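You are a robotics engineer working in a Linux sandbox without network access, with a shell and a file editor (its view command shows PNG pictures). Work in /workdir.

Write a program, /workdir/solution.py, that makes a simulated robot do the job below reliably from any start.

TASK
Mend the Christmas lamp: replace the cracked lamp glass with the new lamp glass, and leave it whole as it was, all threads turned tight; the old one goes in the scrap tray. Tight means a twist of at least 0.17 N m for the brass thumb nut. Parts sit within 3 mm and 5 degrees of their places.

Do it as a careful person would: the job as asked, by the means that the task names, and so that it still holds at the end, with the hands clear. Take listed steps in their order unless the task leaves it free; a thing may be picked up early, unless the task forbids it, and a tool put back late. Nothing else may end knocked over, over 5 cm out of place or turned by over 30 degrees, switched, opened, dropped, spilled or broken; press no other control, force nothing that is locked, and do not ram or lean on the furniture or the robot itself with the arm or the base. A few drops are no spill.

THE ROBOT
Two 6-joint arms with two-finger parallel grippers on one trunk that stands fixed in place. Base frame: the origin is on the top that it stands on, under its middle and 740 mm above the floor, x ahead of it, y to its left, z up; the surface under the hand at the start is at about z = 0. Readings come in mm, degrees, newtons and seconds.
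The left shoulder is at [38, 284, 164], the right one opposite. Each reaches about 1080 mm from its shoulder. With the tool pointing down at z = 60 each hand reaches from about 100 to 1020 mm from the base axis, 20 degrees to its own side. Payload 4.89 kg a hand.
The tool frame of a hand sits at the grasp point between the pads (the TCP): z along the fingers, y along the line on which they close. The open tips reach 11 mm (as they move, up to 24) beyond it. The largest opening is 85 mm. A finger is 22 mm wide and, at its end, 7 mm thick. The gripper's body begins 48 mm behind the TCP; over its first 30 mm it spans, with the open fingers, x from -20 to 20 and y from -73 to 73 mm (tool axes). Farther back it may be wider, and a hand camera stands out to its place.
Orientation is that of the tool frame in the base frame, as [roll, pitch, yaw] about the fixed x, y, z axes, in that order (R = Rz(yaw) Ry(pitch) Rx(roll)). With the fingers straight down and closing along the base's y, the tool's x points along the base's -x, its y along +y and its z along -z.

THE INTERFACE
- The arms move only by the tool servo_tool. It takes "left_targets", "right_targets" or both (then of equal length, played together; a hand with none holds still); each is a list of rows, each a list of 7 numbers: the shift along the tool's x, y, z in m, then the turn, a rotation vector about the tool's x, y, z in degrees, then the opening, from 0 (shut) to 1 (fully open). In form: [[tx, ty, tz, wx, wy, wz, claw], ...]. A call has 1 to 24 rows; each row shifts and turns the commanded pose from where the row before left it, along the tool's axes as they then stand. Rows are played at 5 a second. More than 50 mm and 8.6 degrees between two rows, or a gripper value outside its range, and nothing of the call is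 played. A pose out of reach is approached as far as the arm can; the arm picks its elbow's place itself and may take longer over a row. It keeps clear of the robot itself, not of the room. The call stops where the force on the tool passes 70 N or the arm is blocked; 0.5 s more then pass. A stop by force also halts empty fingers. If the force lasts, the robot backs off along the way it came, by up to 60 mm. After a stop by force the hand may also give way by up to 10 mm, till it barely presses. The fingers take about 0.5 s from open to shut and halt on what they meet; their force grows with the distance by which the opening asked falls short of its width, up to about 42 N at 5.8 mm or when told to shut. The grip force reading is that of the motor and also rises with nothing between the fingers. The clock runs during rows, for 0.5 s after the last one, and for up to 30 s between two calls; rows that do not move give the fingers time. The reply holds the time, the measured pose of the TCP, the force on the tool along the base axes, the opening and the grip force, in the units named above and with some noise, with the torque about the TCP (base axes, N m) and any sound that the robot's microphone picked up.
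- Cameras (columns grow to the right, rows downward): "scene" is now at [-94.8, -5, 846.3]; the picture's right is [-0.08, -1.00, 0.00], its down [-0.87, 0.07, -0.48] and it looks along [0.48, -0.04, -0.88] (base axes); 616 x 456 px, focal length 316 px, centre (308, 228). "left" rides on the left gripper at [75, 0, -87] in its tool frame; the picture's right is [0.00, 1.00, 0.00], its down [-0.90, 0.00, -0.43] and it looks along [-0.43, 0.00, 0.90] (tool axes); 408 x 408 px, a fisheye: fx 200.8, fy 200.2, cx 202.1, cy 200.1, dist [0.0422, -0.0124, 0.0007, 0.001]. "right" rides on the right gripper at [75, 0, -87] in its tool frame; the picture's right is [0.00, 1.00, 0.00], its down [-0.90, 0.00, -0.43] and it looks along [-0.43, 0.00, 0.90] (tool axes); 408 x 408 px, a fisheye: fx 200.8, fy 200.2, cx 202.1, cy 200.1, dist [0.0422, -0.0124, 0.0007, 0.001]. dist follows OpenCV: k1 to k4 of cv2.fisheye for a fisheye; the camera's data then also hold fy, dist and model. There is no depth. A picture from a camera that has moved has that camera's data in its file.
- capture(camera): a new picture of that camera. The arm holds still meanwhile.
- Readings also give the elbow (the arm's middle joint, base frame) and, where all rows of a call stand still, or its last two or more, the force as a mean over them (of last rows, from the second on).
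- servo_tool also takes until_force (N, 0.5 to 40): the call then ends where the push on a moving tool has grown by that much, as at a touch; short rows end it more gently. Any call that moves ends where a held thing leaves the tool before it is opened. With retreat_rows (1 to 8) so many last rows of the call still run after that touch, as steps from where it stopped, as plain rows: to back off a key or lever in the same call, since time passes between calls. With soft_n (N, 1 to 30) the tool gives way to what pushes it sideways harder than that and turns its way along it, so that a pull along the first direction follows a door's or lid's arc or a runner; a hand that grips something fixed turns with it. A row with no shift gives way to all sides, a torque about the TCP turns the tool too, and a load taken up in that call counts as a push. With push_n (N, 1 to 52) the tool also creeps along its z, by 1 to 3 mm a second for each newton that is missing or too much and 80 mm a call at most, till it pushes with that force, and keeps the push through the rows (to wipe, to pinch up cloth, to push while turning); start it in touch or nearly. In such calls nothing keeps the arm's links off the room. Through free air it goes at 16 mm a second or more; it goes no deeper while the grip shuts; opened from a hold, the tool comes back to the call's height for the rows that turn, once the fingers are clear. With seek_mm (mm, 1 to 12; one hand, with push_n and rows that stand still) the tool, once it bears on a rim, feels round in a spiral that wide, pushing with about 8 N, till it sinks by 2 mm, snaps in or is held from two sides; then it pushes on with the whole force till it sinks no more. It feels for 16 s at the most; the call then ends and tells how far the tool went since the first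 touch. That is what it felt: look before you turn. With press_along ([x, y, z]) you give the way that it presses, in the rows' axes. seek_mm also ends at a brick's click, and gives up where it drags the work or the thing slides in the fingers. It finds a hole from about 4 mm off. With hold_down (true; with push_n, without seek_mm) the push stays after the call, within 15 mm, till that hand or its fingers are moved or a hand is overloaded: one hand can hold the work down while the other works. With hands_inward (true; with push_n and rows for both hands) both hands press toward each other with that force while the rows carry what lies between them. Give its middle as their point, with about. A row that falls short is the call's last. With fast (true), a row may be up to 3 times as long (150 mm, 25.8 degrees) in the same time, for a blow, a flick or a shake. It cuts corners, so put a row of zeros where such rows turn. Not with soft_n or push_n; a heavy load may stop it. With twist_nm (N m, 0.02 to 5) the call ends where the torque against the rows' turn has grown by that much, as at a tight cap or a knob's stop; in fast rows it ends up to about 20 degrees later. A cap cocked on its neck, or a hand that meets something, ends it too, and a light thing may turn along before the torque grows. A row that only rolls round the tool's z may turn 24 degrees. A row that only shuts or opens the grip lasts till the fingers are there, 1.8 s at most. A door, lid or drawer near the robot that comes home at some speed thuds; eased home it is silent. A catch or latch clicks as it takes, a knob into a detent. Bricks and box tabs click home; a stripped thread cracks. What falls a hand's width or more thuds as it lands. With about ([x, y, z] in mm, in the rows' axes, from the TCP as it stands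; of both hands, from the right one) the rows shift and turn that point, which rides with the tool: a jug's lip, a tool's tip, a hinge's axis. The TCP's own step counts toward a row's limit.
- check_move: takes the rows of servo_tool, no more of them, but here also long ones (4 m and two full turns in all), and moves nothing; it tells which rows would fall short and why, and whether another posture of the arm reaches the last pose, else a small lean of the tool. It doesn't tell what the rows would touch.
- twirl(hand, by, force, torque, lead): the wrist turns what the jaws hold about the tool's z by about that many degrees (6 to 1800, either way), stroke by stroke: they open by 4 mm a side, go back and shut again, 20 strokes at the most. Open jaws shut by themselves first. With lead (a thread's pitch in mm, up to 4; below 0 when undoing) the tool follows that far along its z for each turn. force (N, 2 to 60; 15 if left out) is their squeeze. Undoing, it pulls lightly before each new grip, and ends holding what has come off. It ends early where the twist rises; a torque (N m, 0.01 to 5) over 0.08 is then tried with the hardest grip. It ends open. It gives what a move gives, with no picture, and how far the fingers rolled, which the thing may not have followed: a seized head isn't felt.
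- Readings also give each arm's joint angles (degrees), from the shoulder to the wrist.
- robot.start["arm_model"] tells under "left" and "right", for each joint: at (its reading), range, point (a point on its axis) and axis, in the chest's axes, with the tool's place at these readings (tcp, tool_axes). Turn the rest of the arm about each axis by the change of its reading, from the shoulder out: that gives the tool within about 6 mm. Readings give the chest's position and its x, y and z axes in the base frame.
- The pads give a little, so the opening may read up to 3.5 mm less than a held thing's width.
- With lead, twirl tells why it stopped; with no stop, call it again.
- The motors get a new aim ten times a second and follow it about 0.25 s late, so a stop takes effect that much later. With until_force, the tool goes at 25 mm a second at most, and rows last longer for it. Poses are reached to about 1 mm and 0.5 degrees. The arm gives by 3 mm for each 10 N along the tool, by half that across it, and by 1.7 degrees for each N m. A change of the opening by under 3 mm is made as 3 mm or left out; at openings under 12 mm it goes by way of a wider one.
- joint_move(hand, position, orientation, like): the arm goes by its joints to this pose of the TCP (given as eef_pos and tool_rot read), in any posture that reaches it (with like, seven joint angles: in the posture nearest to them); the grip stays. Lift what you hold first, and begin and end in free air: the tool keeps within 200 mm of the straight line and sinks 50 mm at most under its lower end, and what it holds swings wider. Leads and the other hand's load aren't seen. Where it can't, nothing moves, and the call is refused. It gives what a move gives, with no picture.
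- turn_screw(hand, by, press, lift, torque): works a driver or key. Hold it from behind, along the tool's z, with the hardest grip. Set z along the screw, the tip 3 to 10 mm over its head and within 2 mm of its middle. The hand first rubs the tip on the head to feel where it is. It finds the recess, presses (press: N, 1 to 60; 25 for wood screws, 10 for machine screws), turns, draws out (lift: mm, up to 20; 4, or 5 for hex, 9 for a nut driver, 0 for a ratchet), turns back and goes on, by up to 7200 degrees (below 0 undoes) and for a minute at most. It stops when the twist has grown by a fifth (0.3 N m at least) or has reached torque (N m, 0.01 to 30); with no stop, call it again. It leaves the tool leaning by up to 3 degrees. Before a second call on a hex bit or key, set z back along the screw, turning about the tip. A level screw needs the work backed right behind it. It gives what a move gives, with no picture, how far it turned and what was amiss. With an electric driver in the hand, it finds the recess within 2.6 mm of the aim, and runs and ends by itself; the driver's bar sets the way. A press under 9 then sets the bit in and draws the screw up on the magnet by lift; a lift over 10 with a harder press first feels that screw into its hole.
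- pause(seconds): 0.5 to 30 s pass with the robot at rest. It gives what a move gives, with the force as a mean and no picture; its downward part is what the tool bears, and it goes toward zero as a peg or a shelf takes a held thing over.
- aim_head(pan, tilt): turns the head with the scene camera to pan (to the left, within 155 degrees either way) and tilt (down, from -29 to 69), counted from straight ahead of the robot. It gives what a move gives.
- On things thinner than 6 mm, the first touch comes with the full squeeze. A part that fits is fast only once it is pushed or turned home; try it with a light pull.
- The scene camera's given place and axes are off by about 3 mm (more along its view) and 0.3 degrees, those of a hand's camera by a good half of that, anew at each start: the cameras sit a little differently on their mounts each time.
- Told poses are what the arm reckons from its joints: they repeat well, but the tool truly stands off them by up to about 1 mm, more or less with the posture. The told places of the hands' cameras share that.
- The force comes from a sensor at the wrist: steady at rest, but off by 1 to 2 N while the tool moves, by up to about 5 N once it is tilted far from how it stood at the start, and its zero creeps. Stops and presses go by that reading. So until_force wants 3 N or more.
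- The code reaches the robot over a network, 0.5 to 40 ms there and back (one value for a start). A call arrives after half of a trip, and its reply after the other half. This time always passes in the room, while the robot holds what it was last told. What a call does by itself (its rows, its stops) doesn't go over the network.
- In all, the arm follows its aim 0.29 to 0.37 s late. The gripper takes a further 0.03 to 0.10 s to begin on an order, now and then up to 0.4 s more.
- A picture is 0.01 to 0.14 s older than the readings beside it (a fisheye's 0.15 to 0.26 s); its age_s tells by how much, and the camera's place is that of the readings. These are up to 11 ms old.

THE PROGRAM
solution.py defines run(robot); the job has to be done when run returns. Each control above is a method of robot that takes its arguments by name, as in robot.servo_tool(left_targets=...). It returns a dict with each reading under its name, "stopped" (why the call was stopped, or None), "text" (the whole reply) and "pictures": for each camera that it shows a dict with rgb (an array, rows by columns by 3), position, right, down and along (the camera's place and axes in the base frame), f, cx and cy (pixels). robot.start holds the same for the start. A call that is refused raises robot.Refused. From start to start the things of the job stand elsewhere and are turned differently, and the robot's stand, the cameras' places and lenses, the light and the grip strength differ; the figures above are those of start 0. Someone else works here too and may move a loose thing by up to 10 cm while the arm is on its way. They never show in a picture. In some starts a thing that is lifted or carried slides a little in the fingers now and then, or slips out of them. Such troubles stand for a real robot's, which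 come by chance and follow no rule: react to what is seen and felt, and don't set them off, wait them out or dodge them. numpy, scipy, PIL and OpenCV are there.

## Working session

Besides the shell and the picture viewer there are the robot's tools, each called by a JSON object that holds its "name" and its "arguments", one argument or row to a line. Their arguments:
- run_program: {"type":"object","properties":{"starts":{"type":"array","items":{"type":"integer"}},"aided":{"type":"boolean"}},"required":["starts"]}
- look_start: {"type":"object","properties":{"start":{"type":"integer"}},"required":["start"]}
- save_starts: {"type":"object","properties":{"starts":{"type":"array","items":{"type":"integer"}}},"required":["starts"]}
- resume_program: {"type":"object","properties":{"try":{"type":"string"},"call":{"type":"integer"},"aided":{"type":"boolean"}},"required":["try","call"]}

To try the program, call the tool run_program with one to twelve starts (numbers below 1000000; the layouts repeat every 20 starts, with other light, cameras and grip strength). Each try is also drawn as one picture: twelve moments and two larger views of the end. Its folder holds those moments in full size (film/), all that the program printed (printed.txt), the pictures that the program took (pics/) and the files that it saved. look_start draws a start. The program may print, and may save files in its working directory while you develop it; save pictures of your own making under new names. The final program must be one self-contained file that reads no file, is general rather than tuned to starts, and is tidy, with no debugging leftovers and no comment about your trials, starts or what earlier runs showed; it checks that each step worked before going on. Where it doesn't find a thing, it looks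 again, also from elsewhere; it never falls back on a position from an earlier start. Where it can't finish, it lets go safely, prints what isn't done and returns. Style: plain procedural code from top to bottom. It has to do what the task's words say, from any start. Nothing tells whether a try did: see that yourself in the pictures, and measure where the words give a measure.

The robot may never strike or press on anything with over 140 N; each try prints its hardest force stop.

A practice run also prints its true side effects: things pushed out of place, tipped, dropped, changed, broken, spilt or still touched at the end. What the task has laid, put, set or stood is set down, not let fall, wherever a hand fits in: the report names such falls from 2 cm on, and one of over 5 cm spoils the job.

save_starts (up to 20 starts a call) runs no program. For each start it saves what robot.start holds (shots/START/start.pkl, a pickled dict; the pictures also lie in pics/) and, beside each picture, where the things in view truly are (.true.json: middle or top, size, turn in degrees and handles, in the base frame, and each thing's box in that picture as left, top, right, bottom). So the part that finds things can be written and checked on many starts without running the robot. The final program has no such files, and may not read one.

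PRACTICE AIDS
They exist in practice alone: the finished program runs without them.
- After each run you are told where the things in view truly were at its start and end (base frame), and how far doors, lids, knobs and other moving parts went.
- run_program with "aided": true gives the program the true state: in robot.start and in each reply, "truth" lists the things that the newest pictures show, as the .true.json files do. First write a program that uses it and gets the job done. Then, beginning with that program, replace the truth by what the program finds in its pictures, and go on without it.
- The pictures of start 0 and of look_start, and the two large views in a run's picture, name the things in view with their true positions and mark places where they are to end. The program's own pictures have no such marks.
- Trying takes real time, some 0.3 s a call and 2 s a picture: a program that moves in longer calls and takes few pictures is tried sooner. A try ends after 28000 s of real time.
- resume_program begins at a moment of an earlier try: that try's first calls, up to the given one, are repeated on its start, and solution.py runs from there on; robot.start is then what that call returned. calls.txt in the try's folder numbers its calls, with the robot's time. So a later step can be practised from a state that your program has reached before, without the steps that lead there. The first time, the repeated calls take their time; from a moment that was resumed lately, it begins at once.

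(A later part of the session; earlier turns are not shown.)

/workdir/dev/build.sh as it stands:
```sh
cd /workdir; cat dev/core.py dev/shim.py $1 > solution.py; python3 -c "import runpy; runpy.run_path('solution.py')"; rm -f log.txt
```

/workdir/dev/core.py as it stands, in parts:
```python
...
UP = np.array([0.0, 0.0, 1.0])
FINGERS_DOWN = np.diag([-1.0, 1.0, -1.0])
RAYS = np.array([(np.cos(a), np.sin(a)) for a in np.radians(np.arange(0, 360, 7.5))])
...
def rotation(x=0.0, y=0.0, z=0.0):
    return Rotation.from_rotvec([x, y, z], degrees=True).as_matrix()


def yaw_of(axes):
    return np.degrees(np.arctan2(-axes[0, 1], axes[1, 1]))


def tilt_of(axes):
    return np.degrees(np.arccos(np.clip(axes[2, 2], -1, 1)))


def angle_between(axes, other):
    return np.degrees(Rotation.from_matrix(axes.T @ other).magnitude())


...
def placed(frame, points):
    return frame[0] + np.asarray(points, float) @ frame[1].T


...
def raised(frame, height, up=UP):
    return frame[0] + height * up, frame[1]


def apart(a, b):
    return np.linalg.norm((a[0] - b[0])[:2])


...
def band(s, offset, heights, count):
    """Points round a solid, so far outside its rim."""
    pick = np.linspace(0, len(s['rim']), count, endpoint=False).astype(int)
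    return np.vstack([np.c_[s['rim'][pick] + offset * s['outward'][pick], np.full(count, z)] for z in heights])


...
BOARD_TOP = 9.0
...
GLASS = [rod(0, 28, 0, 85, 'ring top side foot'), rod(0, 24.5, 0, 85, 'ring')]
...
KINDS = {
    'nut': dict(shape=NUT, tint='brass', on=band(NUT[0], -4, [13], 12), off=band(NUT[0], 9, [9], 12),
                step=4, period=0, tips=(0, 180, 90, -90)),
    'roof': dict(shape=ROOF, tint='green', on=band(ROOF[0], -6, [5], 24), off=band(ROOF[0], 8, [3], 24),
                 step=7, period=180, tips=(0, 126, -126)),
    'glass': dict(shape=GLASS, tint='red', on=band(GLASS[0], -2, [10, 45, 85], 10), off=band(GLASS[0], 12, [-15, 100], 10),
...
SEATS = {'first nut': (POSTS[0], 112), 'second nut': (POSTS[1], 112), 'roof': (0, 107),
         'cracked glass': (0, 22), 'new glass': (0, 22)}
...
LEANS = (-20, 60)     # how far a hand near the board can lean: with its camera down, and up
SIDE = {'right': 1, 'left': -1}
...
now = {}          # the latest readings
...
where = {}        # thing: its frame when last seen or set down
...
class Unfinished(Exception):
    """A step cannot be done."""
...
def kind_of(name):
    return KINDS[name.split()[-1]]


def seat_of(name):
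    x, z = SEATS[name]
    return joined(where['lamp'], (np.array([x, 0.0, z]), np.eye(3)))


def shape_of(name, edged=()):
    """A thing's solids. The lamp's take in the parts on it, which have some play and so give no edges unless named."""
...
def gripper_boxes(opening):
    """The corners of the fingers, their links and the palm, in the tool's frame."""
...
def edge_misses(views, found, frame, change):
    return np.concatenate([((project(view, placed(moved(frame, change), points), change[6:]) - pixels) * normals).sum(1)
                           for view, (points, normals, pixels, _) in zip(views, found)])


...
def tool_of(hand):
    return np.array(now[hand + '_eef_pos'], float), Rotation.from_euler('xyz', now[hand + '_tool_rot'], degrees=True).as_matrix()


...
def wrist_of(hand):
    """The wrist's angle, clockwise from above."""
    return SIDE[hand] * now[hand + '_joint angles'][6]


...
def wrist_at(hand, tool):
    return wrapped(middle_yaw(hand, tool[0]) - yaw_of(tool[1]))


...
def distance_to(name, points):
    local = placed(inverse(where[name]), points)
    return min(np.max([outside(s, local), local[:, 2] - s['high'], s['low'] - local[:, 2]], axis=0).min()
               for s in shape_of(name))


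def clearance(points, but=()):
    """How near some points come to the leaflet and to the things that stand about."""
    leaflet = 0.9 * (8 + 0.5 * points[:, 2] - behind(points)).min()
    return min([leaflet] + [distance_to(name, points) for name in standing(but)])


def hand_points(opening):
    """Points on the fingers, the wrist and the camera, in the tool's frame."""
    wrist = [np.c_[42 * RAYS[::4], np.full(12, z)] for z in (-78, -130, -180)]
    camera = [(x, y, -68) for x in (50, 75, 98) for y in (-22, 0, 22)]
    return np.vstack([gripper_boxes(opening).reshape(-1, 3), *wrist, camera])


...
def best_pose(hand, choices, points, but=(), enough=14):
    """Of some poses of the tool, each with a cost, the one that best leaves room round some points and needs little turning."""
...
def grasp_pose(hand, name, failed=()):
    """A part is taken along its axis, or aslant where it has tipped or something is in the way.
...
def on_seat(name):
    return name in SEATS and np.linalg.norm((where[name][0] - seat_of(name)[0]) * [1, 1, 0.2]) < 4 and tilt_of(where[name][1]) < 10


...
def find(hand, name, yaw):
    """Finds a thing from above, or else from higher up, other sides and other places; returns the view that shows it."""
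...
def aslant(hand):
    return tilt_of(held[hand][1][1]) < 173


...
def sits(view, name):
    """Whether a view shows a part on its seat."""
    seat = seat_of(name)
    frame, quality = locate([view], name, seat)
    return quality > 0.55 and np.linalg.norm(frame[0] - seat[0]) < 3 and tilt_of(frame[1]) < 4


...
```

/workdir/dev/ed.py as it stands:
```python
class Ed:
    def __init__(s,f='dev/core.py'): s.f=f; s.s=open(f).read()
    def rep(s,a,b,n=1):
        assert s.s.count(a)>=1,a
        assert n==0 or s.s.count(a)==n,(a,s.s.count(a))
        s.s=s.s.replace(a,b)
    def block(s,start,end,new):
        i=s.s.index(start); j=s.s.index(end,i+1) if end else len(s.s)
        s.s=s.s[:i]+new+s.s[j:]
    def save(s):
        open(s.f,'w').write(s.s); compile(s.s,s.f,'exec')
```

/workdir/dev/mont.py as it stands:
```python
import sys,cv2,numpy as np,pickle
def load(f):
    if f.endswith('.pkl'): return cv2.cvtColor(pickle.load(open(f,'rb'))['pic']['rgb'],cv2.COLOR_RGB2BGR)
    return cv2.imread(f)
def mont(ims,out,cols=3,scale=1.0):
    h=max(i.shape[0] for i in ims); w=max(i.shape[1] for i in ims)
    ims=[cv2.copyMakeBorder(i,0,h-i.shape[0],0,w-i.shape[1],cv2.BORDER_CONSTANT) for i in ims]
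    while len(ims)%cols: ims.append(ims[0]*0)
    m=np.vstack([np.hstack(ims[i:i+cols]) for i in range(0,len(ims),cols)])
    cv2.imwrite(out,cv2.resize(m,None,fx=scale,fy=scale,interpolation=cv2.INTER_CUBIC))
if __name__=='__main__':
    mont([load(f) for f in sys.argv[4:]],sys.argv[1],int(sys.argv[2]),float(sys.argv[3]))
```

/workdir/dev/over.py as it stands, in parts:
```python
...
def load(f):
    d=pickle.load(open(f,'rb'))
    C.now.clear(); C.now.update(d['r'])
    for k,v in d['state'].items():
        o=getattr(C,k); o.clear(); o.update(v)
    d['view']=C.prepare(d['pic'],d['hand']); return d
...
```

View /workdir/runs/024_start28/film.png

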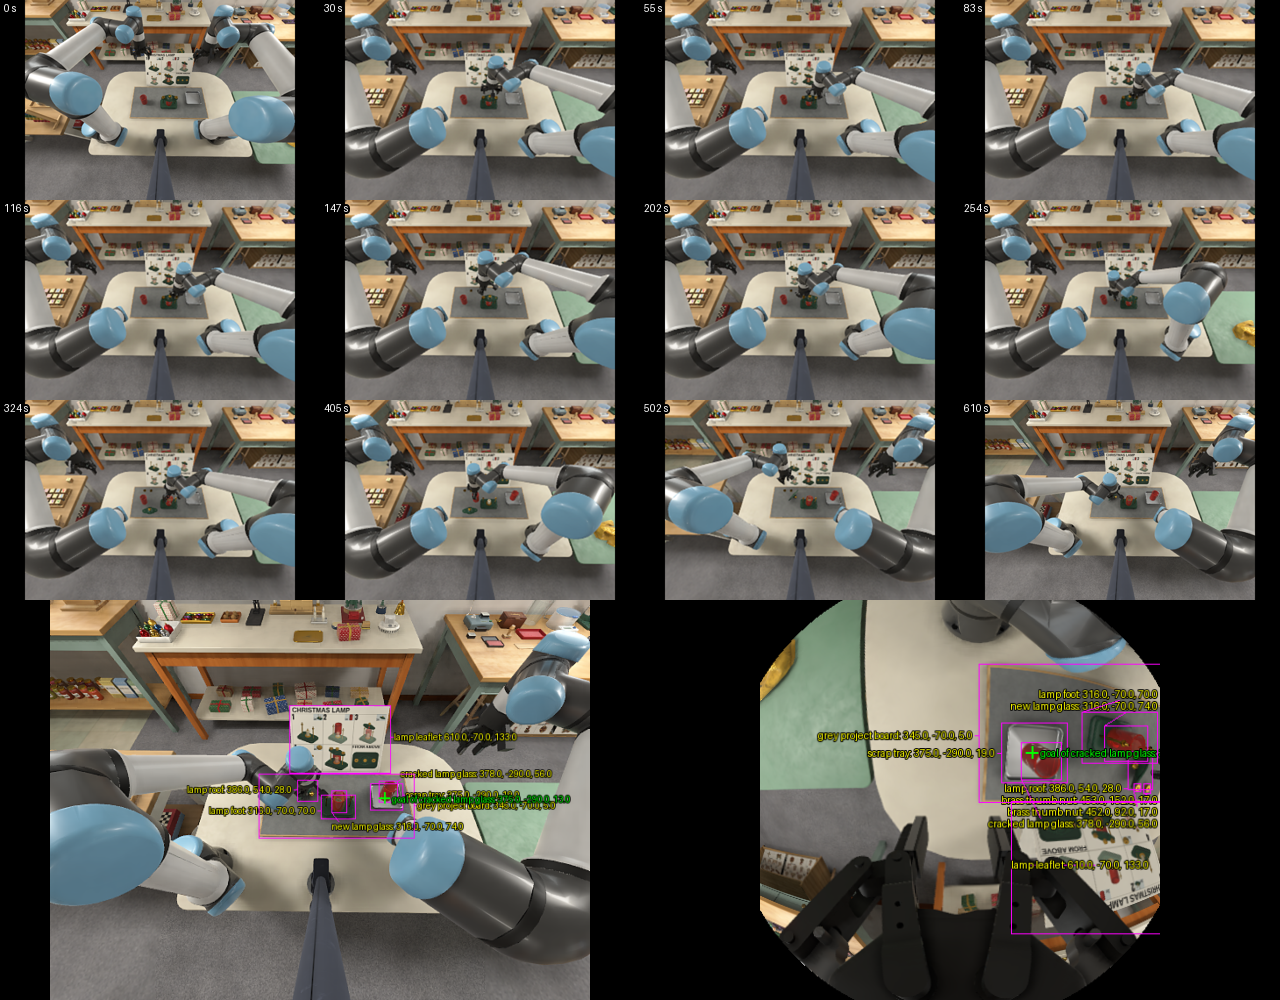

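```bash
cd /workdir && cat dev/over.py | head -50; grep -n "servo_tool\|capture" runs/024_start28/calls.txt | sed -n 325,345p | cut -c1-260
```

```text
"""overlay helper: loads core with the state saved in a pkl"""
import sys,glob,pickle,cv2,numpy as np
sys.path.insert(0,'dev')
from mont import mont
import importlib.util
spec=importlib.util.spec_from_file_location('core','dev/core.py'); C=importlib.util.module_from_spec(spec); spec.loader.exec_module(C)
np.set_printoptions(precision=2,suppress=True,linewidth=200)
def load(f):
    d=pickle.load(open(f,'rb'))
    C.now.clear(); C.now.update(d['r'])
    for k,v in d['state'].items():
        o=getattr(C,k); o.clear(); o.update(v)
    d['view']=C.prepare(d['pic'],d['hand']); return d
def crop(d,centre,half,scale,shapes=(),label=''):
    v=d['view']; c=C.project(v,np.array(centre,float)); x0,y0=np.clip((c-half).astype(int),0,408-2*half)
    im=cv2.cvtColor(d['pic']['rgb'],cv2.COLOR_RGB2BGR)[y0:y0+2*half,x0:x0+2*half]
    im=cv2.resize(im,None,fx=scale,fy=scale,interpolation=cv2.INTER_CUBIC)
    for shape,frame,col in shapes:
        pts,_=C.contour(shape,C.placed(C.inverse(frame),v['frame'][0]))
        px=C.project(v,C.placed(frame,pts)); ok=C.sample(v['clear'],px)>0.9
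        for p in px[ok]: cv2.circle(im,tuple(((p-[x0,y0]+0.5)*scale-0.5).round().astype(int).tolist()),1,col,-1)
    cv2.putText(im,label,(3,14),0,.5,(255,0,255),1)
    return im
def tag(f): return f.split('start')[-1][:-4]
328:328 509.1 s servo_tool
329:329 512.5 s servo_tool
330:330 514.7 s servo_tool
331:331 515.5 s servo_tool
332:332 515.5 s capture
333:333 516.6 s servo_tool
334:334 517.9 s servo_tool
335:335 519.4 s servo_tool
336:336 520.4 s servo_tool
337:337 521.9 s servo_tool
338:338 527.0 s servo_tool
339:339 527.8 s servo_tool
340:340 527.8 s capture
341:341 529.0 s servo_tool
342:342 530.3 s servo_tool
343:343 533.5 s servo_tool
344:344 535.9 s servo_tool
345:345 537.3 s servo_tool
346:346 538.3 s servo_tool
347:347 539.5 s servo_tool
348:348 540.5 s servo_tool
```

```bash
cd /workdir && python3 dev/mont.py /tmp/m.png 2 1.6 runs/024_start28/002_*.pkl runs/024_start28/003_*.pkl 2>&1 | tail -3
```

```text
(no output)
```

View /tmp/m.png

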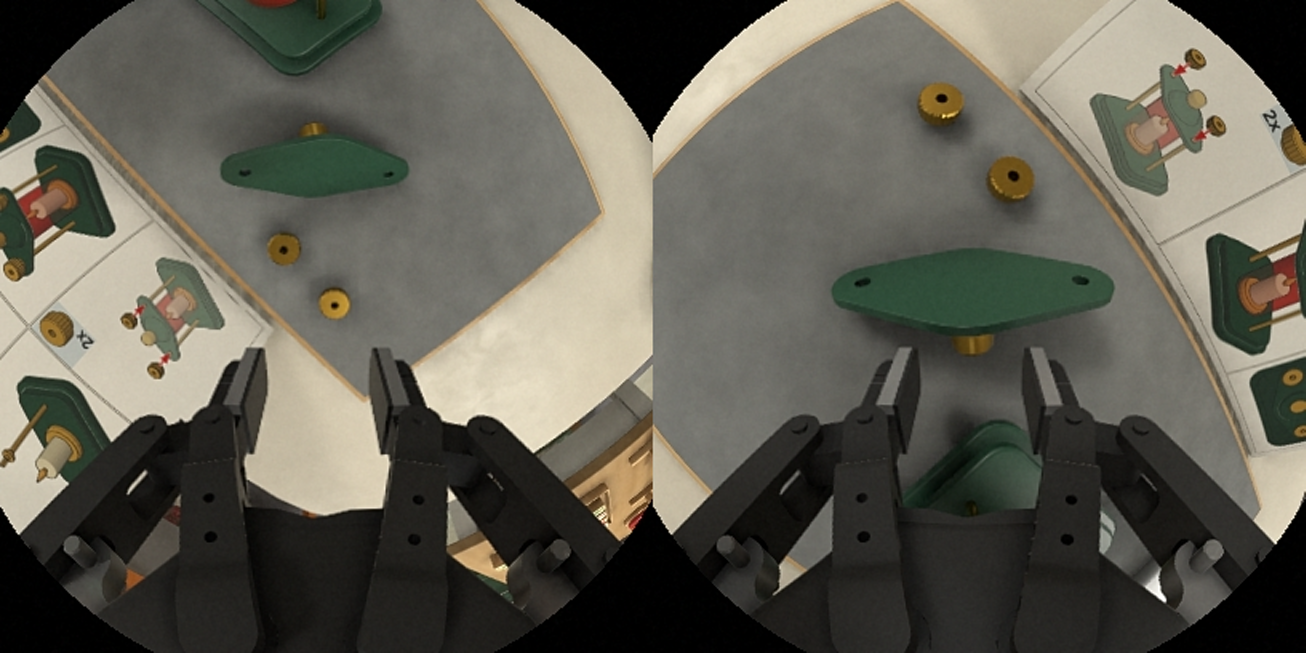

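```bash
cd /workdir && cat > /tmp/g.py <<'E'
import sys; sys.path.insert(0,'dev')
from over import *
class R: start={'arm_model':{'left': {'point': [[60, 420, 0]]}, 'right': {'point': [[60, -420, 0]]}}}
C.robot=R
d=load(glob.glob('runs/024_start28/003_*.pkl')[0])
tool=C.tool_of('left'); print(tool, C.now['left_opening'], C.now['left_joint angles'], C.where['roof'])
def dense(op):
    out=[]
    for b in C.gripper_boxes(op):
        lo,hi=b.min(0),b.max(0)
        g=np.stack(np.meshgrid(*[np.linspace(a,c,7) for a,c in zip(lo,hi)]),-1).reshape(-1,3); out.append(g)
    return out
for back in (0,5,10,15,20,25,30,35):
    t=C.raised(tool,-back,-tool[1][:,2])
    print(back,t[0],[round(C.distance_to('roof',C.placed(t,b)),1) for b in dense(42)], [round(C.distance_to('lamp',C.placed(t,b)),1) for b in dense(42)], round(C.distance_to('lamp',C.placed(t,C.hand_points(42))),1))
E
python3 /tmp/g.py
```

```text
(array([356.6,  38.4,  72.2]), array([[ 0.55,  0.72,  0.42],
       [ 0.74, -0.66,  0.15],
       [ 0.39,  0.22, -0.9 ]])) 42.0 [48.1, 13.5, 0.0, 127.9, 151.9, 114.4, -83.8] (array([393.22,  67.29,  39.76]), array([[-0.72,  0.54, -0.43],
       [ 0.66,  0.34, -0.67],
       [-0.22, -0.77, -0.6 ]]))
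0 [356.6  38.4  72.2] [np.float64(5.1), np.float64(5.0), np.float64(14.3), np.float64(14.3), np.float64(42.9), np.float64(42.8), np.float64(62.7), np.float64(62.7)] [np.float64(40.3), np.float64(30.4), np.float64(44.6), np.float64(33.6), np.float64(46.9), np.float64(30.2), np.float64(22.2), np.float64(15.8)] 3.7
5 [358.69  39.17  67.72] [np.float64(4.7), np.float64(4.7), np.float64(9.7), np.float64(9.6), np.float64(38.2), np.float64(38.1), np.float64(57.9), np.float64(57.9)] [np.float64(41.1), np.float64(29.2), np.float64(44.6), np.float64(32.1), np.float64(45.5), np.float64(32.3), np.float64(22.7), np.float64(15.7)] 5.6
10 [360.78  39.95  63.25] [np.float64(4.4), np.float64(4.4), np.float64(6.5), np.float64(6.5), np.float64(33.6), np.float64(33.5), np.float64(53.1), np.float64(53.1)] [np.float64(40.9), np.float64(29.1), np.float64(44.5), np.float64(32.1), np.float64(43.2), np.float64(34.4), np.float64(23.5), np.float64(15.5)] 7.7
15 [362.87  40.72  58.77] [np.float64(4.0), np.float64(3.7), np.float64(6.5), np.float64(6.4), np.float64(28.9), np.float64(28.8), np.float64(48.2), np.float64(48.2)] [np.float64(40.7), np.float64(30.0), np.float64(44.5), np.float64(31.6), np.float64(43.2), np.float64(36.6), np.float64(24.3), np.float64(17.5)] 5.3
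20 [364.96  41.5   54.3 ] [np.float64(1.5), np.float64(1.1), np.float64(6.4), np.float64(6.4), np.float64(24.2), np.float64(24.1), np.float64(43.4), np.float64(43.4)] [np.float64(40.5), np.float64(30.2), np.float64(44.5), np.float64(31.7), np.float64(42.3), np.float64(38.7), np.float64(25.3), np.float64(19.6)] 7.4
25 [367.05  42.27  49.82] [np.float64(1.2), np.float64(1.2), np.float64(6.4), np.float64(6.4), np.float64(19.5), np.float64(19.5), np.float64(38.5), np.float64(38.5)] [np.float64(41.3), np.float64(29.6), np.float64(45.3), np.float64(31.8), np.float64(39.3), np.float64(37.9), np.float64(26.3), np.float64(21.6)] 9.6
30 [369.14  43.05  45.35] [np.float64(0.9), np.float64(0.9), np.float64(6.4), np.float64(6.3), np.float64(14.9), np.float64(14.8), np.float64(33.7), np.float64(33.7)] [np.float64(42.1), np.float64(29.1), np.float64(46.1), np.float64(31.9), np.float64(39.4), np.float64(33.4), np.float64(27.6), np.float64(23.5)] 11.8
35 [371.23  43.82  40.87] [np.float64(0.6), np.float64(0.6), np.float64(5.3), np.float64(5.0), np.float64(10.2), np.float64(10.1), np.float64(28.9), np.float64(28.9)] [np.float64(42.8), np.float64(29.2), np.float64(46.8), np.float64(31.8), np.float64(39.4), np.float64(28.9), np.float64(28.9), np.float64(25.4)] 14.0
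```

```bash
cd /workdir && cp dev/core.py dev/core_v6.py && cat > /tmp/e.py <<'E'
import sys; sys.path.insert(0,'dev')
from ed import Ed
e=Ed()
e.rep("""# width, wide, tight: the opening on it, round it, and asked to hold it.
""","""# slant: how far from its axis the fingers can come at it. width, wide, tight: the opening on it, round it, and to hold it.
""")
e.rep("grasp=28, core=9.5, width","grasp=28, core=9.5, slant=180, width")
e.rep("grasp=46, core=31, width=22, wide=42","grasp=46, core=33, slant=100, width=22, wide=50")
e.rep("grasp=81, core=42.5, width","grasp=81, core=42.5, slant=180, width")
e.rep("""    for spin in range(90, 450, kind['period'] or 15):
        for slant in [0] if on_seat(name) else range(-180, 180, 5):
""","""    for slant in [0] if on_seat(name) else range(-kind['slant'], kind['slant'] + 1, 5):
        for spin in range(90, 450, 15 if slant else kind['period'] or 15):
""")
e.rep("""    return best_pose(hand, choices, hand_points(kind['wide']), [name])
""","""    swept = np.vstack([hand_points(kind['wide']) - back * UP for back in (0, 18, 36)])
    return best_pose(hand, choices, swept, [name])
""")
e.rep("""    for name in ('roof', 'first nut', 'second nut'):
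        if not sits(view, name):
            raise Unfinished('the %s is not seen on its seat' % name)
""","""    for name in ('first nut', 'second nut'):
        if not any(sits(view, name) for view in views):
            raise Unfinished('the %s is not seen on its seat' % name)
""")
e.rep("""    view = find(hand, 'lamp', 0)
    for name in ('first""","""    views = [find(hand, 'lamp', yaw) for yaw in (0, 90)]
    for name in ('first""")
e.save()
E
python3 /tmp/e.py && sh dev/build.sh dev/x_res.py && tail -8 solution.py
```

```text
    now.update(d['r'])
    for k, v in d['state'].items(): globals()[k].update(v)

def run(r):
    _restore(r, '/workdir/runs/021_start28/047_take_find.pkl')
    try:
        transfer('roof', put_on_lamp)
    except Unfinished as e: print(e)
```

{"name": "resume_program", "arguments": {
  "try": "021_start28",
  "call": 306,
  "aided": true
}}

```text
start 28: the program ran to its end; ended at 569 s after 68 calls; force stops 0; side effects: none; picture: runs/025_start28/film.png
truly, at the start (base frame, mm): new lamp glass middle [335.0, 146.0, 52.0], turned -125.0 degrees; lamp roof middle [315.0, -70.0, 135.0], turned -90.0 degrees; brass thumb nut middle [315.0, -20.0, 128.0], turned -90.0 degrees; brass thumb nut middle [315.0, -120.0, 128.0], turned -90.0 degrees; cracked lamp glass middle [315.0, -70.0, 74.0], turned -90.0 degrees; scrap tray top [375.0, -290.0, 13.0], turned -90.0 degrees; lamp leaflet middle [610.0, -70.0, 133.0], turned -90.0 degrees; scrap tray middle [375.0, -290.0, 19.0], turned -90.0 degrees; lamp foot middle [315.0, -70.0, 70.0], turned -90.0 degrees; grey project board middle [345.0, -70.0, 5.0], turned -90.0 degrees
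truly, at the end (base frame, mm): new lamp glass middle [315.0, -70.0, 74.0], turned -147.0 degrees; lamp roof middle [315.0, -69.0, 136.0], turned -90.0 degrees; brass thumb nut middle [453.0, 152.0, 17.0], turned 36.0 degrees; brass thumb nut middle [452.0, 92.0, 17.0], turned -15.0 degrees; cracked lamp glass middle [378.0, -290.0, 56.0], turned -91.0 degrees; scrap tray top [375.0, -290.0, 13.0], turned -90.0 degrees; lamp foot middle [315.0, -70.0, 70.0], turned -90.0 degrees; grey project board middle [345.0, -70.0, 5.0], turned -90.0 degrees; scrap tray middle [375.0, -290.0, 19.0], turned -90.0 degrees; lamp leaflet middle [610.0, -70.0, 133.0], turned -90.0 degrees
```

```bash
cd /workdir && grep -v "spot " runs/025_start28/log.txt | cut -c1-200 | head -40; echo; awk '$1>=540 && $1<=800' runs/021_start30/log.txt | grep -v "spot \(tray\|cracked\)\|twist_of\|pic " | cut -c1-190 | head -90
```

```text
  476  > transfer roof
  476    > take roof
  482      pic 000 left
  482      grasp_pose [378.6  34.   39.8] yaw -113 lean 30 [ 0.5 -0.2 -0.9] room 11
  491      pic 001 left
  491      identify roof [392.9  67.5  39.8] moved [ 0.1 -0.3  0. ] tilt 127.0 q 0.93 n1 err [0.8 0.2 0. ] yaw -15.6 ttilt 125
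  495      lower over 0.2 off [-0.8 -0.2] at [378.   33.4  39.9] F [-0.6, -0.4, -0.9] T [0.1, -0.06, -0.04]
  498    > put_aside left
  498      aside_pose [470.3 -97.4  76.6] yaw 30 lean 20 arm 103 hand 40
  506      pic 002 left
  506      aside_pose [470.3 -97.4  76.6] yaw 30 lean 20 arm 103 hand 40
  516      lower over 1.3 off [-0.8  0.5] at [469.5 -96.9  77.9] F [-1.0, 0.2, 0.1] T [0.01, -0.18, -0.01]
  518    > take roof
  528      pic 003 right
  528      identify roof [ 426.8 -117.3    9. ] moved [0.1 0.4 0. ] tilt 0.0 q 1.00 n4 err [ 0.8 -0.3 -0.5] yaw 0.7 ttilt 0
  528      identify roof [366.  -97.1  39.4] moved [-7.1  2.2 30.4] tilt 126.0 q 0.40 n75 err [-44.3  21.3  -1.1] yaw -40.1 ttilt 0
  528      identify roof [ 426.8 -117.3    9. ] moved [  2.8   4.1 -30.4] tilt 0.0 q 0.99 n72 err [ 0.8 -0.3 -0.5] yaw 0.7 ttilt 0
  528      identify roof [381.8 -82.2  39.4] moved [-4.1 10.1 -0. ] tilt 126.0 q 0.28 n75 err [-28.5  32.9  -1.1] yaw -51.9 ttilt 0
  532      pic 004 right
  532      grasp_pose [ 426.6 -117.    55. ] yaw 46 lean 0 [ 0.  0. -1.] room 26
  539      pic 005 right
  539      identify roof [ 426.6 -117.     9. ] moved [-0.  -0.1  0. ] tilt 0.0 q 0.93 n1 err [ 0.6 -0.  -0.5] yaw 0.6 ttilt 0
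  544      lower over 0.6 off [0.2 0. ] at [ 426.8 -117.    55.6] F [0.0, -0.5, -0.2] T [0.07, 0.02, 0.0]
  546      pic 006 right
  546      see_hold 0.24 hold [ 0.3 -0.3 46.7] tilt 179.7 q[0.91] err [ 0.8 -0.1 -0.5] yaw 0.4 ttilt 0
  547    > put_on_lamp right
  553      pic 007 right
  556      pic 008 right
  556      see_hold 0.20 hold [ 0.1 -0.2 46.7] tilt 179.7 q[0.91] err [ 0.3  0.1 -0.4] yaw 0.4 ttilt 0
  566      lower over -0.3 off [0.1 0.7] at [315.3 -69.  162.4] F [-0.2, 0.3, 0.0] T [-0.09, -0.03, 0.0]
  569      pic 009 right
  569      locate roof [315.6 -69.2 116. ] moved [0.3 0.4 0. ] yaw 0.1 tilt 0.0 q[1.0] err [ 0.6 -0.2 -0.5] yaw 0.4 ttilt 0
  569      sits roof True

  542      see_hold 0.18 hold [ 0.4 -0.2 28.4] tilt 179.8 q[0.95] err [-0.3  0.  -0.5] yaw 0.0 ttilt 0
  547    spot lamp True [315.  -69.7   9. ] yaw 89.8 tilt 0.0 q[1.0] err [0.  0.3 0. ] yaw -0.2 ttilt 0
  551    see_hold 0.23 hold [ 0.1 -0.2 28.4] tilt 179.8 q[0.87, 0.95, 0.95] err [ 0.8  0.4 -0.6] yaw 0.0 ttilt 0
  559    lower over -0.2 off [ 0.1 -0.2] at [ 315.3 -119.9  155.2] F [0.2, -0.6, -0.2] T [0.04, 0.08, 0.01]
  559    > screw_tight right first nut
  565      wind_back [ 315.3 -119.1  154.7] F [0.3, -0.9, 0.5]
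  574      wind_back [ 315.6 -119.5  153.6] F [-0.1, -0.8, -0.8]
  582      wind_back [ 315.4 -119.5  151.6] F [0.4, -0.8, 0.0]
  590      wind_back [ 315.3 -119.3  151.6] F [1.0, -0.8, -0.7]
  598      wind_back [ 315.1 -119.2  151.9] F [0.4, -0.4, -0.3]
  606      wind_back [ 315.2 -119.5  149.4] F [0.4, -0.1, -0.6]
  614      wind_back [ 315.2 -119.8  149.8] F [0.3, -0.1, -0.6]
  621      wind_back [ 315.3 -119.8  149.4] F [0.1, -0.5, -0.9]
  633    locate first nut [ 315.2 -120.3  121. ] moved [ 0.3 -0.6  0. ] yaw 0.0 tilt 0.0 q[0.87, 0.87, 0.85] err [ 0.2 -0.3  0.5] yaw 0.0 ttilt 0
  633    sits first nut True
  633  > transfer second nut
  633    > take second nut
  641      spot second nut True [453.5  78.8   9. ] yaw 89.8 tilt 0.0 q[1.0] err [-0.5 -0.2 -0.5] yaw 0.0 ttilt 0
  641      grasp_pose [453.5  78.8  37. ] yaw -60 lean 0 [ 0.  0. -1.] room 39
  650      identify second nut [453.8  78.9   9. ] moved [0.3 0.1 0. ] tilt 0.0 q 0.83 n79 err [-0.2 -0.1 -0.5] yaw 0.0 ttilt 0
  657      lower over -0.1 off [-0.5  0.1] at [453.3  79.   36.9] F [0.3, 0.2, 0.0] T [-0.02, 0.03, 0.02]
  660      see_hold 0.53 hold [-0.9 -0.  27.9] tilt 179.6 q[0.92] err [-0.4 -0.6 -0.5] yaw 0.0 ttilt 0
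  664    INJECT second nut [ 35.1 -40.5 192.3]
  664    TEXT ['heard: thud'] [334.3, -141.7, 201.6] [359.1, -460.0, 350.8]
  669    > take second nut
  677      identify second nut [ 350.1 -113.    31. ] moved [ 0.1 -0.3  0. ] tilt 0.0 q 1.00 n4 err [ 0.1 -0.  -0.5] yaw 0.0 ttilt 0
  677      spot second nut True [ 350.1 -113.    31. ] yaw -6.0 tilt 0.0 q[] err [ 0.1 -0.  -0.5] yaw 0.0 ttilt 0
  679      spot second nut True [ 350.1 -113.1   31. ] yaw -6.0 tilt 0.0 q[1.0] err [ 0.1 -0.1 -0.5] yaw 0.0 ttilt 0
  679      grasp_pose [ 350.1 -113.1   59. ] yaw 99 lean 0 [ 0.  0. -1.] room 2
  687      spot second nut True [ 350.3 -113.    31. ] yaw -6.0 tilt 0.0 q[1.0] err [ 0.3 -0.  -0.5] yaw 0.0 ttilt 0
  687      grasp_pose [ 350.3 -113.    59. ] yaw 129 lean 0 [ 0.  0. -1.] room 2
  695      spot second nut True [ 350.6 -113.1   31. ] yaw -6.0 tilt 0.0 q[1.0] err [ 0.6 -0.1 -0.5] yaw 0.0 ttilt 0
  695      grasp_pose [ 350.6 -113.1   59. ] yaw 159 lean 0 [ 0.  0. -1.] room 2
  703      identify second nut [ 350.6 -113.1   31. ] moved [-0.  0.  0.] tilt 0.0 q 0.79 n79 err [ 0.6 -0.1 -0.5] yaw 0.0 ttilt 0
  712      lower over 11.5 off [-0.1  0.7] at [ 350.5 -112.4   70.5] F [0.2, -0.8, -0.3] T [0.13, 0.03, -0.02]
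  717      spot second nut True [ 346.6 -115.    31. ] yaw -6.0 tilt 0.0 q[1.0] err [ 0.6 -0.  -0.5] yaw 0.0 ttilt 0
  717      grasp_pose [ 346.6 -115.    59. ] yaw 99 lean 0 [ 0.  0. -1.] room 2
  726      spot second nut True [ 346.9 -115.2   31. ] yaw -6.0 tilt 0.0 q[0.98] err [ 0.9 -0.2 -0.5] yaw 0.0 ttilt 0
  726      grasp_pose [ 346.9 -115.2   59. ] yaw 129 lean 0 [ 0.  0. -1.] room 2
  734      spot second nut True [ 346.5 -115.    31. ] yaw -6.0 tilt 0.0 q[1.0] err [ 0.5 -0.  -0.5] yaw 0.0 ttilt 0
  734      grasp_pose [ 350.4 -117.9   58.5] yaw 144 lean 15 [-0.3  0.  -1. ] room 2
  743      identify second nut [ 346.6 -115.2   31. ] moved [ 0.2 -0.1  0. ] tilt 0.0 q 0.88 n3 err [ 0.6 -0.2 -0.5] yaw 0.0 ttilt 0
  747      lower over -0.3 off [-0.8 -0. ] at [ 349.7 -118.    58.4] F [0.6, -1.3, -0.3] T [0.19, 0.1, -0.03]
  751    > put_aside right
  751      aside_pose [453.   13.9  36.5] yaw 90 lean 15 arm 46 hand 35
  756      aside_pose [453.   13.9  36.5] yaw 90 lean 15 arm 46 hand 35
  768      lower over 0.2 off [-0.1 -1.2] at [452.9  12.7  36.7] F [0.1, -1.1, 0.3] T [0.21, -0.01, 0.02]
  770    > take second nut
  774      spot second nut True [453.3  17.5   9. ] yaw -60.6 tilt 0.0 q[1.0] err [ 0.3  0.5 -0.5] yaw 0.0 ttilt 0
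  774      grasp_pose [453.3  17.5  37. ] yaw 89 lean 0 [ 0.  0. -1.] room 39
  782      identify second nut [453.2  17.4   9. ] moved [-0.1 -0.1  0. ] tilt 0.0 q 0.70 n79 err [ 0.2  0.4 -0.5] yaw 0.0 ttilt 0
  788      lower over 0.5 off [-0.2 -0.4] at [453.   17.   37.5] F [1.0, -0.9, 0.0] T [0.14, 0.15, 0.02]
  790      see_hold 0.25 hold [-0.2 -0.2 28.5] tilt 179.6 q[0.95] err [-0.   0.4 -0.5] yaw 0.0 ttilt 0
  796    spot lamp True [313.3 -70.1   9. ] yaw 87.9 tilt 0.0 q[0.92] err [0.3 0.9 0. ] yaw -0.1 ttilt 0
  800    see_hold 0.23 hold [ 0.  -0.2 28.5] tilt 179.6 q[1.0] err [ 0.4 -0.1  0.2] yaw 0.0 ttilt 1
```

```bash
cd /workdir && cat > /tmp/e.py <<'E'
import sys; sys.path.insert(0,'dev')
from ed import Ed
e=Ed()
e.rep("""    return np.vstack([gripper_boxes(opening).reshape(-1, 3), *wrist, camera])
""","""    boxes = gripper_boxes(opening)
    corners_and_middles = np.unique((boxes[:, :, None] + boxes[:, None]).reshape(-1, 3) / 2, axis=0)
    return np.vstack([corners_and_middles, *wrist, camera])
""")
e.rep("for back in (0, 18, 36)])","for back in (0, 30)])")
e.save()
E
python3 /tmp/e.py; ls runs/021_start30/*.pkl | tail -32 | xargs -n1 basename | tr '\n' ' '; grep -n "pic " runs/021_start30/log.txt | awk '$2>660 && $2<700' | head
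cat > /tmp/g.py <<'E'
import sys,time; sys.path.insert(0,'dev')
from over import *
class R: start={'arm_model':{'left': {'point': [[60, 420, 0]]}, 'right': {'point': [[60, -420, 0]]}}}
C.robot=R
d=load(glob.glob(sys.argv[1])[0]); name=sys.argv[2]; hand=d['hand']
print(C.where[name][0]); failed=[]
for k in range(4):
    t0=time.time(); t=C.grasp_pose(hand,name,failed); failed.append(t[1])
    print(t[0],round(C.yaw_of(t[1])),round(180-C.tilt_of(t[1])),t[1][2],round(C.clearance(C.placed(t,C.hand_points(C.kind_of(name)['wide'])),[name]),1),round(time.time()-t0,1))
E
python3 /tmp/g.py 'runs/025_start28/001_*' roof
```

```text
051_put_on_lamp_find.pkl 052_put_on_lamp_see_hold.pkl 053_put_on_lamp_see_hold.pkl 054_put_on_lamp_see_hold.pkl 055_put_on_lamp_see_hold.pkl 056_transfer_put_on_lamp.pkl 057_take_find.pkl 058_take_grip_part.pkl 059_grip_part_see_hold.pkl 060_put_on_lamp_find.pkl 061_put_on_lamp_see_hold.pkl 062_transfer_put_on_lamp.pkl 063_take_find.pkl 064_take_grip_part.pkl 065_grip_part_see_hold.pkl 066_take_find.pkl 067_take_find.pkl 068_take_find.pkl 069_take_find.pkl 070_take_grip_part.pkl 071_take_find.pkl 072_take_find.pkl 073_take_find.pkl 074_take_grip_part.pkl 075_transfer_put_aside.pkl 076_take_find.pkl 077_take_grip_part.pkl 078_grip_part_see_hold.pkl 079_put_on_lamp_find.pkl 080_put_on_lamp_see_hold.pkl 081_transfer_put_on_lamp.pkl 082_inspect_find.pkl 281:  677      pic 066 right
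284:  679      pic 067 right
289:  687      pic 068 right
294:  695      pic 069 right
[392.8   67.87  39.76]
[378.59  33.98  39.8 ] -113 30 [ 0.46 -0.19 -0.87] 10.6 0.0
[378.59  33.98  39.8 ] -113 30 [ 0.46 -0.19 -0.87] 10.6 0.0
[367.17  38.38  39.54] -131 35 [ 0.53  0.22 -0.82] 5.2 0.0
[378.59  33.98  39.8 ] -113 30 [ 0.46 -0.19 -0.87] 10.6 0.0
```

```bash
cd /workdir && python3 /tmp/g.py 'runs/021_start30/068_*' 'second nut'; python3 /tmp/g.py 'runs/021_start30/072_*' 'second nut'; python3 /tmp/g.py 'runs/021_start30/002_*' 'new glass'
```

```text
[ 350.11 -113.11   31.  ]
[ 362.31 -114.4    58.02] -6 35 [ 0.57  0.   -0.82] 2.5 0.4
[ 352.6  -114.92   57.98] 144 10 [-0.17  0.   -0.98] 2.1 0.4
[ 352.05 -115.51   57.98] -51 10 [ 0.17  0.   -0.98] 2.0 0.4
[ 357.01 -118.13   58.8 ] -36 25 [ 0.42  0.   -0.91] 1.8 0.4
[ 346.61 -115.04   31.  ]
[ 349.1  -116.85   57.98] 144 10 [-0.17  0.   -0.98] 2.1 0.4
[ 354.57 -118.1    58.8 ] -21 25 [ 0.42  0.   -0.91] 1.8 0.4
[ 349.1  -116.85   57.98] 144 10 [-0.17  0.   -0.98] 2.1 0.4
[ 353.16 -123.14   58.55] -51 30 [ 0.5   0.   -0.87] 1.5 0.4
[472.16 215.77   9.  ]
[472.16 215.77  90.  ] -51 0 [ 0.  0. -1.] 26.1 0.0
[472.16 215.77  90.  ] -21 0 [ 0.  0. -1.] 46.8 0.0
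[472.16 215.77  90.  ] -81 0 [ 0.  0. -1.] 18.1 0.1
[472.16 215.77  90.  ] 9 0 [ 0.  0. -1.] 56.1 0.1
```

```bash
cd /workdir && awk 'length>120 {print FILENAME":"NR": "length}' dev/core.py | wc -l; awk 'length>120 {print NR": "$0}' dev/core.py | cut -c1-170; python3 -m pyflakes dev/core.py 2>&1 | head; python3 - <<'E'
import ast,re
src=open('/workdir/dev/core.py').read(); t=ast.parse(src)
for n in t.body:
    names=[n.name] if isinstance(n,(ast.FunctionDef,ast.ClassDef)) else [x.id for a in getattr(n,'targets',[]) for x in ast.walk(a) if isinstance(x,ast.Name)]
    for k in names:
        if len(re.findall(r'\b%s\b'%k,src))<2: print('unused',k)
E
```

```text
24
150:     'glass': dict(shape=GLASS, tint='red', on=band(GLASS[0], -2, [10, 45, 85], 10), off=band(GLASS[0], 12, [-15, 100], 10),
160: # slant: how far from its axis the fingers can come at it. width, wide, tight: the opening on it, round it, and to hold it.
163: KINDS['nut'].update(grasp=28, core=9.5, slant=180, width=24.5, wide=38, tight=17, aside=(130, 90), gap=8, slide=1, thread=6)
164: KINDS['roof'].update(grasp=46, core=33, slant=100, width=22, wide=50, tight=14, aside=(130, -45), gap=19, slide=8, thread=0)
165: KINDS['glass'].update(grasp=81, core=42.5, slant=180, width=56, wide=85, tight=51, aside=(60, 220), gap=12, slide=8, thread=0)
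170: TRIES = [(0, 0, 0)] + [(*(radius * RAYS[k]), turn * (-1) ** n) for radius, turn, step in ((0.8, 0.3, 8), (1.5, 0.4, 6), (2.3, 0.5, 6))
411:         slopes = np.array([edge_misses(views, found, frame, change + 0.01 * np.eye(12)[k]) - miss for k in free]).T / 0.01
423:     """Fits a thing at the height and lean that it had, unless another clearly fits better; returns frame and quality."""
428:             outlines = [dict(view, layers=[cv2.morphologyEx(view[kind_of(name)['tint']], cv2.MORPH_CLOSE, np.ones((5, 5)))]) for view in views]
454:     return np.array(now[hand + '_eef_pos'], float), Rotation.from_euler('xyz', now[hand + '_tool_rot'], degrees=True).as_matrix()
522:         rows.append([*((goal[0] - point) @ axes / count), *Rotation.from_matrix(axes.T @ after).as_rotvec(degrees=True)])
621:     room = min(clearance(joints), joints[:, 2].min() - BOARD_TOP, wrist[0] - 100, 300 + (SIDE[hand] * -joints[:, 1]).min())
626:     """Of some poses of the tool, each with a cost, the one that best leaves room round some points and needs little turning."""
628:                 + 99 * (abs(wrist_at(hand, tool)) > np.interp(tilt_of(tool[1]), [120, 175], [100, 162]))) for tool, cost in choices]
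654:                 cost = 14 * bool(slant) + 0.4 * abs(slant - np.clip(slant, *LEANS)) + 10 * (1 + axes[2, 2]) + 40 * abs(axes[2, 1])
663:     """The pose of the tool that brings the part in the hand to a place; the roof the way round that it was, if it can."""
681:         costs = 0.1 * np.linalg.norm((places - where['lamp'][0])[:, :2] - kind['aside'], axis=1) + np.maximum(25 - margins, 0)
708:     """Places near a point, on the board or the table, but not behind the board: the leaflet shows pictures of the parts."""
715:     return name in SEATS and np.linalg.norm((where[name][0] - seat_of(name)[0]) * [1, 1, 0.2]) < 4 and tilt_of(where[name][1]) < 10
750:     guesses = [last] + [raised(seat_of(name), lift) for lift in (0, 6, 14) if name in SEATS and apart(last, seat_of(name)) < 60]
770:     """Finds a thing from above, or else from higher up, other sides and other places; returns the view that shows it."""
774:     outlooks += [(placed(where['board'], [x, 0, 0]), turn - yaw, 100, 700) for x in (0, -250, 250) for turn in (0, 120, -120)]
856:     """Closes in on a part, looks at it once more and grips it; returns whether it is seen or felt between the fingers."""
1063:     """Runs a nut down from the start of its thread, and tightens it by the wrist's torque; returns whether it is tight."""
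python3.13: No module named pyflakes
unused run
```

```bash
cd /workdir && cat > /tmp/e.py <<'E'
import sys; sys.path.insert(0,'dev')
from ed import Ed
e=Ed()
e.rep("""on=band(GLASS[0], -2, [10, 45, 85], 10), off=band(GLASS[0], 12, [-15, 100], 10),
                  step=7,""","""on=band(GLASS[0], -2, [10, 45, 85], 10),
                  off=band(GLASS[0], 12, [-15, 100], 10), step=7,""")
e.block("# grasp, core:", "# The parts' places on the lamp", """# grasp, core: the height over a part's underside of the TCP, and of the point that is pinched when it is taken aslant.
# slant: how far from its axis the fingers can come at it.
# width, wide, tight: the opening on it, round it, and asked to hold it.
KINDS['nut'].update(grasp=28, core=9.5, slant=180, width=24.5, wide=38, tight=17)
KINDS['roof'].update(grasp=46, core=33, slant=100, width=22, wide=50, tight=14)
KINDS['glass'].update(grasp=81, core=42.5, slant=180, width=56, wide=85, tight=51)
# aside: where, from the lamp, it is best laid aside. gap: how far over its seat it is lined up.
# slide: how far it may slide in the fingers on its way there. thread: its turns, of 1 mm each.
KINDS['nut'].update(aside=(130, 90), gap=8, slide=1, thread=6)
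KINDS['roof'].update(aside=(130, -45), gap=19, slide=8, thread=0)
KINDS['glass'].update(aside=(60, 220), gap=12, slide=8, thread=0)
""")
e.rep("""TRIES = [(0, 0, 0)] + [(*(radius * RAYS[k]), turn * (-1) ** n) for radius, turn, step in ((0.8, 0.3, 8), (1.5, 0.4, 6), (2.3, 0.5, 6))
""","""TRIES = [(0, 0, 0)] + [(*(radius * RAYS[k]), turn * (-1) ** n)
                       for radius, turn, step in ((0.8, 0.3, 8), (1.5, 0.4, 6), (2.3, 0.5, 6))
""")
e.rep("""        slopes = np.array([edge_misses(views, found, frame, change + 0.01 * np.eye(12)[k]) - miss for k in free]).T / 0.01
""","""        slopes = np.array([(edge_misses(views, found, frame, change + 0.01 * np.eye(12)[k]) - miss) / 0.01
                           for k in free]).T
""")
e.rep('''"""Fits a thing at the height and lean that it had, unless another clearly fits better; returns frame and quality."""''',
'''"""Fits a thing at the height and lean that it had, unless others clearly fit better; returns frame and quality.

    A rough guess is first drawn to the outline of the thing's colour."""''')
e.rep("""            outlines = [dict(view, layers=[cv2.morphologyEx(view[kind_of(name)['tint']], cv2.MORPH_CLOSE, np.ones((5, 5)))]) for view in views]
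""","""            outlines = [dict(view, layers=[cv2.morphologyEx(view[tint], cv2.MORPH_CLOSE, np.ones((5, 5)))])
                        for view in views]
""")
e.rep("shape, level = shape_of(name), [5, 5, 0, 0, 0, 5]","shape, tint, level = shape_of(name), kind_of(name)['tint'], [5, 5, 0, 0, 0, 5]")
e.rep("""    return np.array(now[hand + '_eef_pos'], float), Rotation.from_euler('xyz', now[hand + '_tool_rot'], degrees=True).as_matrix()
""","""    axes = Rotation.from_euler('xyz', now[hand + '_tool_rot'], degrees=True).as_matrix()
    return np.array(now[hand + '_eef_pos'], float), axes
""")
e.rep("""        rows.append([*((goal[0] - point) @ axes / count), *Rotation.from_matrix(axes.T @ after).as_rotvec(degrees=True)])
""","""        rows.append([*((goal[0] - point) @ axes / count), *turn_of(axes.T @ after)])
""")
e.rep("""    leans = [Rotation.from_matrix(FINGERS_DOWN @ rotation(z=-yaw) @ a).as_rotvec(degrees=True)
             for yaw, a in zip(yaws, (axes, goal[1]))]
""","""    leans = [turn_of(FINGERS_DOWN @ rotation(z=-yaw) @ a) for yaw, a in zip(yaws, (axes, goal[1]))]
""")
e.rep("""def yaw_of(axes):""","""def turn_of(axes):
    return Rotation.from_matrix(axes).as_rotvec(degrees=True)


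def yaw_of(axes):""")
e.rep("return np.degrees(Rotation.from_matrix(axes.T @ other).magnitude())","return np.linalg.norm(turn_of(axes.T @ other))")
e.rep("""    room = min(clearance(joints), joints[:, 2].min() - BOARD_TOP, wrist[0] - 100, 300 + (SIDE[hand] * -joints[:, 1]).min())
""","""    to_other_arm = 300 - (SIDE[hand] * joints[:, 1]).max()
    room = min(clearance(joints), joints[:, 2].min() - BOARD_TOP, wrist[0] - 100, to_other_arm)
""")
e.block("def best_pose(", "    best, choice = -np.inf", '''def turning_cost(hand, tool):
    """Grows with the way that the wrist has to turn; a pose near the end of its range is all but ruled out."""
    wrist, limit = wrist_at(hand, tool), np.interp(tilt_of(tool[1]), [120, 175], [100, 162])
    return 0.01 * abs(wrist - wrist_of(hand)) + 99 * (abs(wrist) > limit)


def best_pose(hand, choices, points, but=(), enough=14):
    """Of some poses of the tool, each with a cost, the one that is cheap and leaves room round some of its points."""
    choices = [(tool, cost + turning_cost(hand, tool)) for tool, cost in choices]
''')
e.rep("""                cost = 14 * bool(slant) + 0.4 * abs(slant - np.clip(slant, *LEANS)) + 10 * (1 + axes[2, 2]) + 40 * abs(axes[2, 1])
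                choices.append((tool, cost + 6 * sum(angle_between(axes, other) < 20 for other in failed)))
""","""                cost = 14 * bool(slant) + 0.4 * abs(slant - np.clip(slant, *LEANS))
                cost += 10 * (1 + axes[2, 2]) + 40 * abs(axes[2, 1])
                cost += 6 * sum(angle_between(axes, other) < 20 for other in failed)
                choices.append((tool, cost))
""")
e.rep('''"""The pose of the tool that brings the part in the hand to a place; the roof the way round that it was, if it can."""''',
      '''"""The pose of the tool that brings the part in the hand to a place; the roof best the way round that it was."""''')
e.rep("""        costs = 0.1 * np.linalg.norm((places - where['lamp'][0])[:, :2] - kind['aside'], axis=1) + np.maximum(25 - margins, 0)
""","""        costs = 0.1 * np.linalg.norm((places - where['lamp'][0])[:, :2] - kind['aside'], axis=1)
        costs += np.maximum(25 - margins, 0)
""")
e.rep('''"""Places near a point, on the board or the table, but not behind the board: the leaflet shows pictures of the parts."""''',
      '''"""Places near a point, on the board or the table, but not behind the board: the leaflet pictures the parts."""''')
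e.rep("""    return name in SEATS and np.linalg.norm((where[name][0] - seat_of(name)[0]) * [1, 1, 0.2]) < 4 and tilt_of(where[name][1]) < 10
""","""    point, axes = where[name]
    return np.linalg.norm((point - seat_of(name)[0]) * [1, 1, 0.2]) < 4 and tilt_of(axes) < 10
""")
e.rep("""    guesses = [last] + [raised(seat_of(name), lift) for lift in (0, 6, 14) if name in SEATS and apart(last, seat_of(name)) < 60]
""","""    guesses = [last]
    if name in SEATS and apart(last, seat_of(name)) < 60:
        guesses += [raised(seat_of(name), lift) for lift in (0, 6, 14)]
""")
e.rep('''"""Finds a thing from above, or else from higher up, other sides and other places; returns the view that shows it."""''',
      '''"""Finds a thing from above, or else from higher up, other sides and other places; returns the view of it."""''')
e.rep("""    outlooks += [(placed(where['board'], [x, 0, 0]), turn - yaw, 100, 700) for x in (0, -250, 250) for turn in (0, 120, -120)]
""","""    outlooks += [(placed(where['board'], [x, 0, 0]), turn - yaw, 100, 700)
                 for x in (0, -250, 250) for turn in (0, 120, -120)]
""")
e.rep('''"""Closes in on a part, looks at it once more and grips it; returns whether it is seen or felt between the fingers."""''',
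      '''"""Closes in on a part, looks at it once more and grips it; returns whether the fingers have it."""''')
e.rep('''"""Runs a nut down from the start of its thread, and tightens it by the wrist's torque; returns whether it is tight."""''',
      '''"""Runs a nut down its thread and tightens it by the wrist's torque; returns whether it is tight."""''')
e.save()
E
python3 /tmp/e.py && awk 'length>120 {print NR": "$0}' dev/core.py; grep -n "on_seat(" dev/core.py; grep -n "def find" -A3 dev/core.py | head; sed -n '/def grasp_pose/,/^def release/p' dev/core.py; sh dev/build.sh dev/x_slip.py
```

```text
666:    for slant in [0] if on_seat(name) else range(-kind['slant'], kind['slant'] + 1, 5):
736:def on_seat(name):
932:        if gripped and kind['thread'] and on_seat(name):
384:def find_edges(view, shape, frame, shift, span):
385-    """Looks across a shape's edges, within span pixels: their points, normals, the pixels found and their weights."""
386-    points, tangents = contour(shape, placed(inverse(frame), nudged(view['frame'], shift)[0]))
387-    pixels = project(view, placed(frame, points), shift)
--
794:def find(hand, name, yaw):
795-    """Finds a thing from above, or else from higher up, other sides and other places; returns the view of it."""
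796-    place = where[name][0]
797-    outlooks = [(place, 0, 0, 130), (place, 90, 0, 130)]
def grasp_pose(hand, name, failed=()):
    """A part is taken along its axis, or aslant where it has tipped or something is in the way.

    The roof is taken along its length, so that the camera sees both its ends; round parts any way round."""
    kind, frame = kind_of(name), where[name]
    fingers = gripper_boxes(kind['width'])[:2].reshape(-1, 3)
    floor, choices = foot_of(body_of(name, frame))[2], []
    for slant in [0] if on_seat(name) else range(-kind['slant'], kind['slant'] + 1, 5):
        for spin in range(90, 450, 15 if slant else kind['period'] or 15):
            axes = frame[1] @ rotation(z=spin) @ FINGERS_DOWN @ rotation(y=slant)
            if axes[2, 2] < -0.8 and axes[2, 0] > -0.35 and abs(axes[2, 1]) < 0.4:
                depth = tip_length(kind['width']) - 7 if slant else kind['grasp'] - kind['core']
                tool = placed(frame, [0, 0, kind['core']]) - depth * axes[:, 2], axes
                tool = raised(tool, max(floor + 1.5 - placed(tool, fingers)[:, 2].min(), 0), -axes[:, 2])
                cost = 14 * bool(slant) + 0.4 * abs(slant - np.clip(slant, *LEANS))
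                cost += 10 * (1 + axes[2, 2]) + 40 * abs(axes[2, 1])
                cost += 6 * sum(angle_between(axes, other) < 20 for other in failed)
                choices.append((tool, cost))
    if not choices:
        raise Unfinished('the %s lies so that it cannot be gripped' % name)
    swept = np.vstack([hand_points(kind['wide']) - back * UP for back in (0, 30)])
    return best_pose(hand, choices, swept, [name])


def release_pose(hand, place, but=()):
LEFT
```

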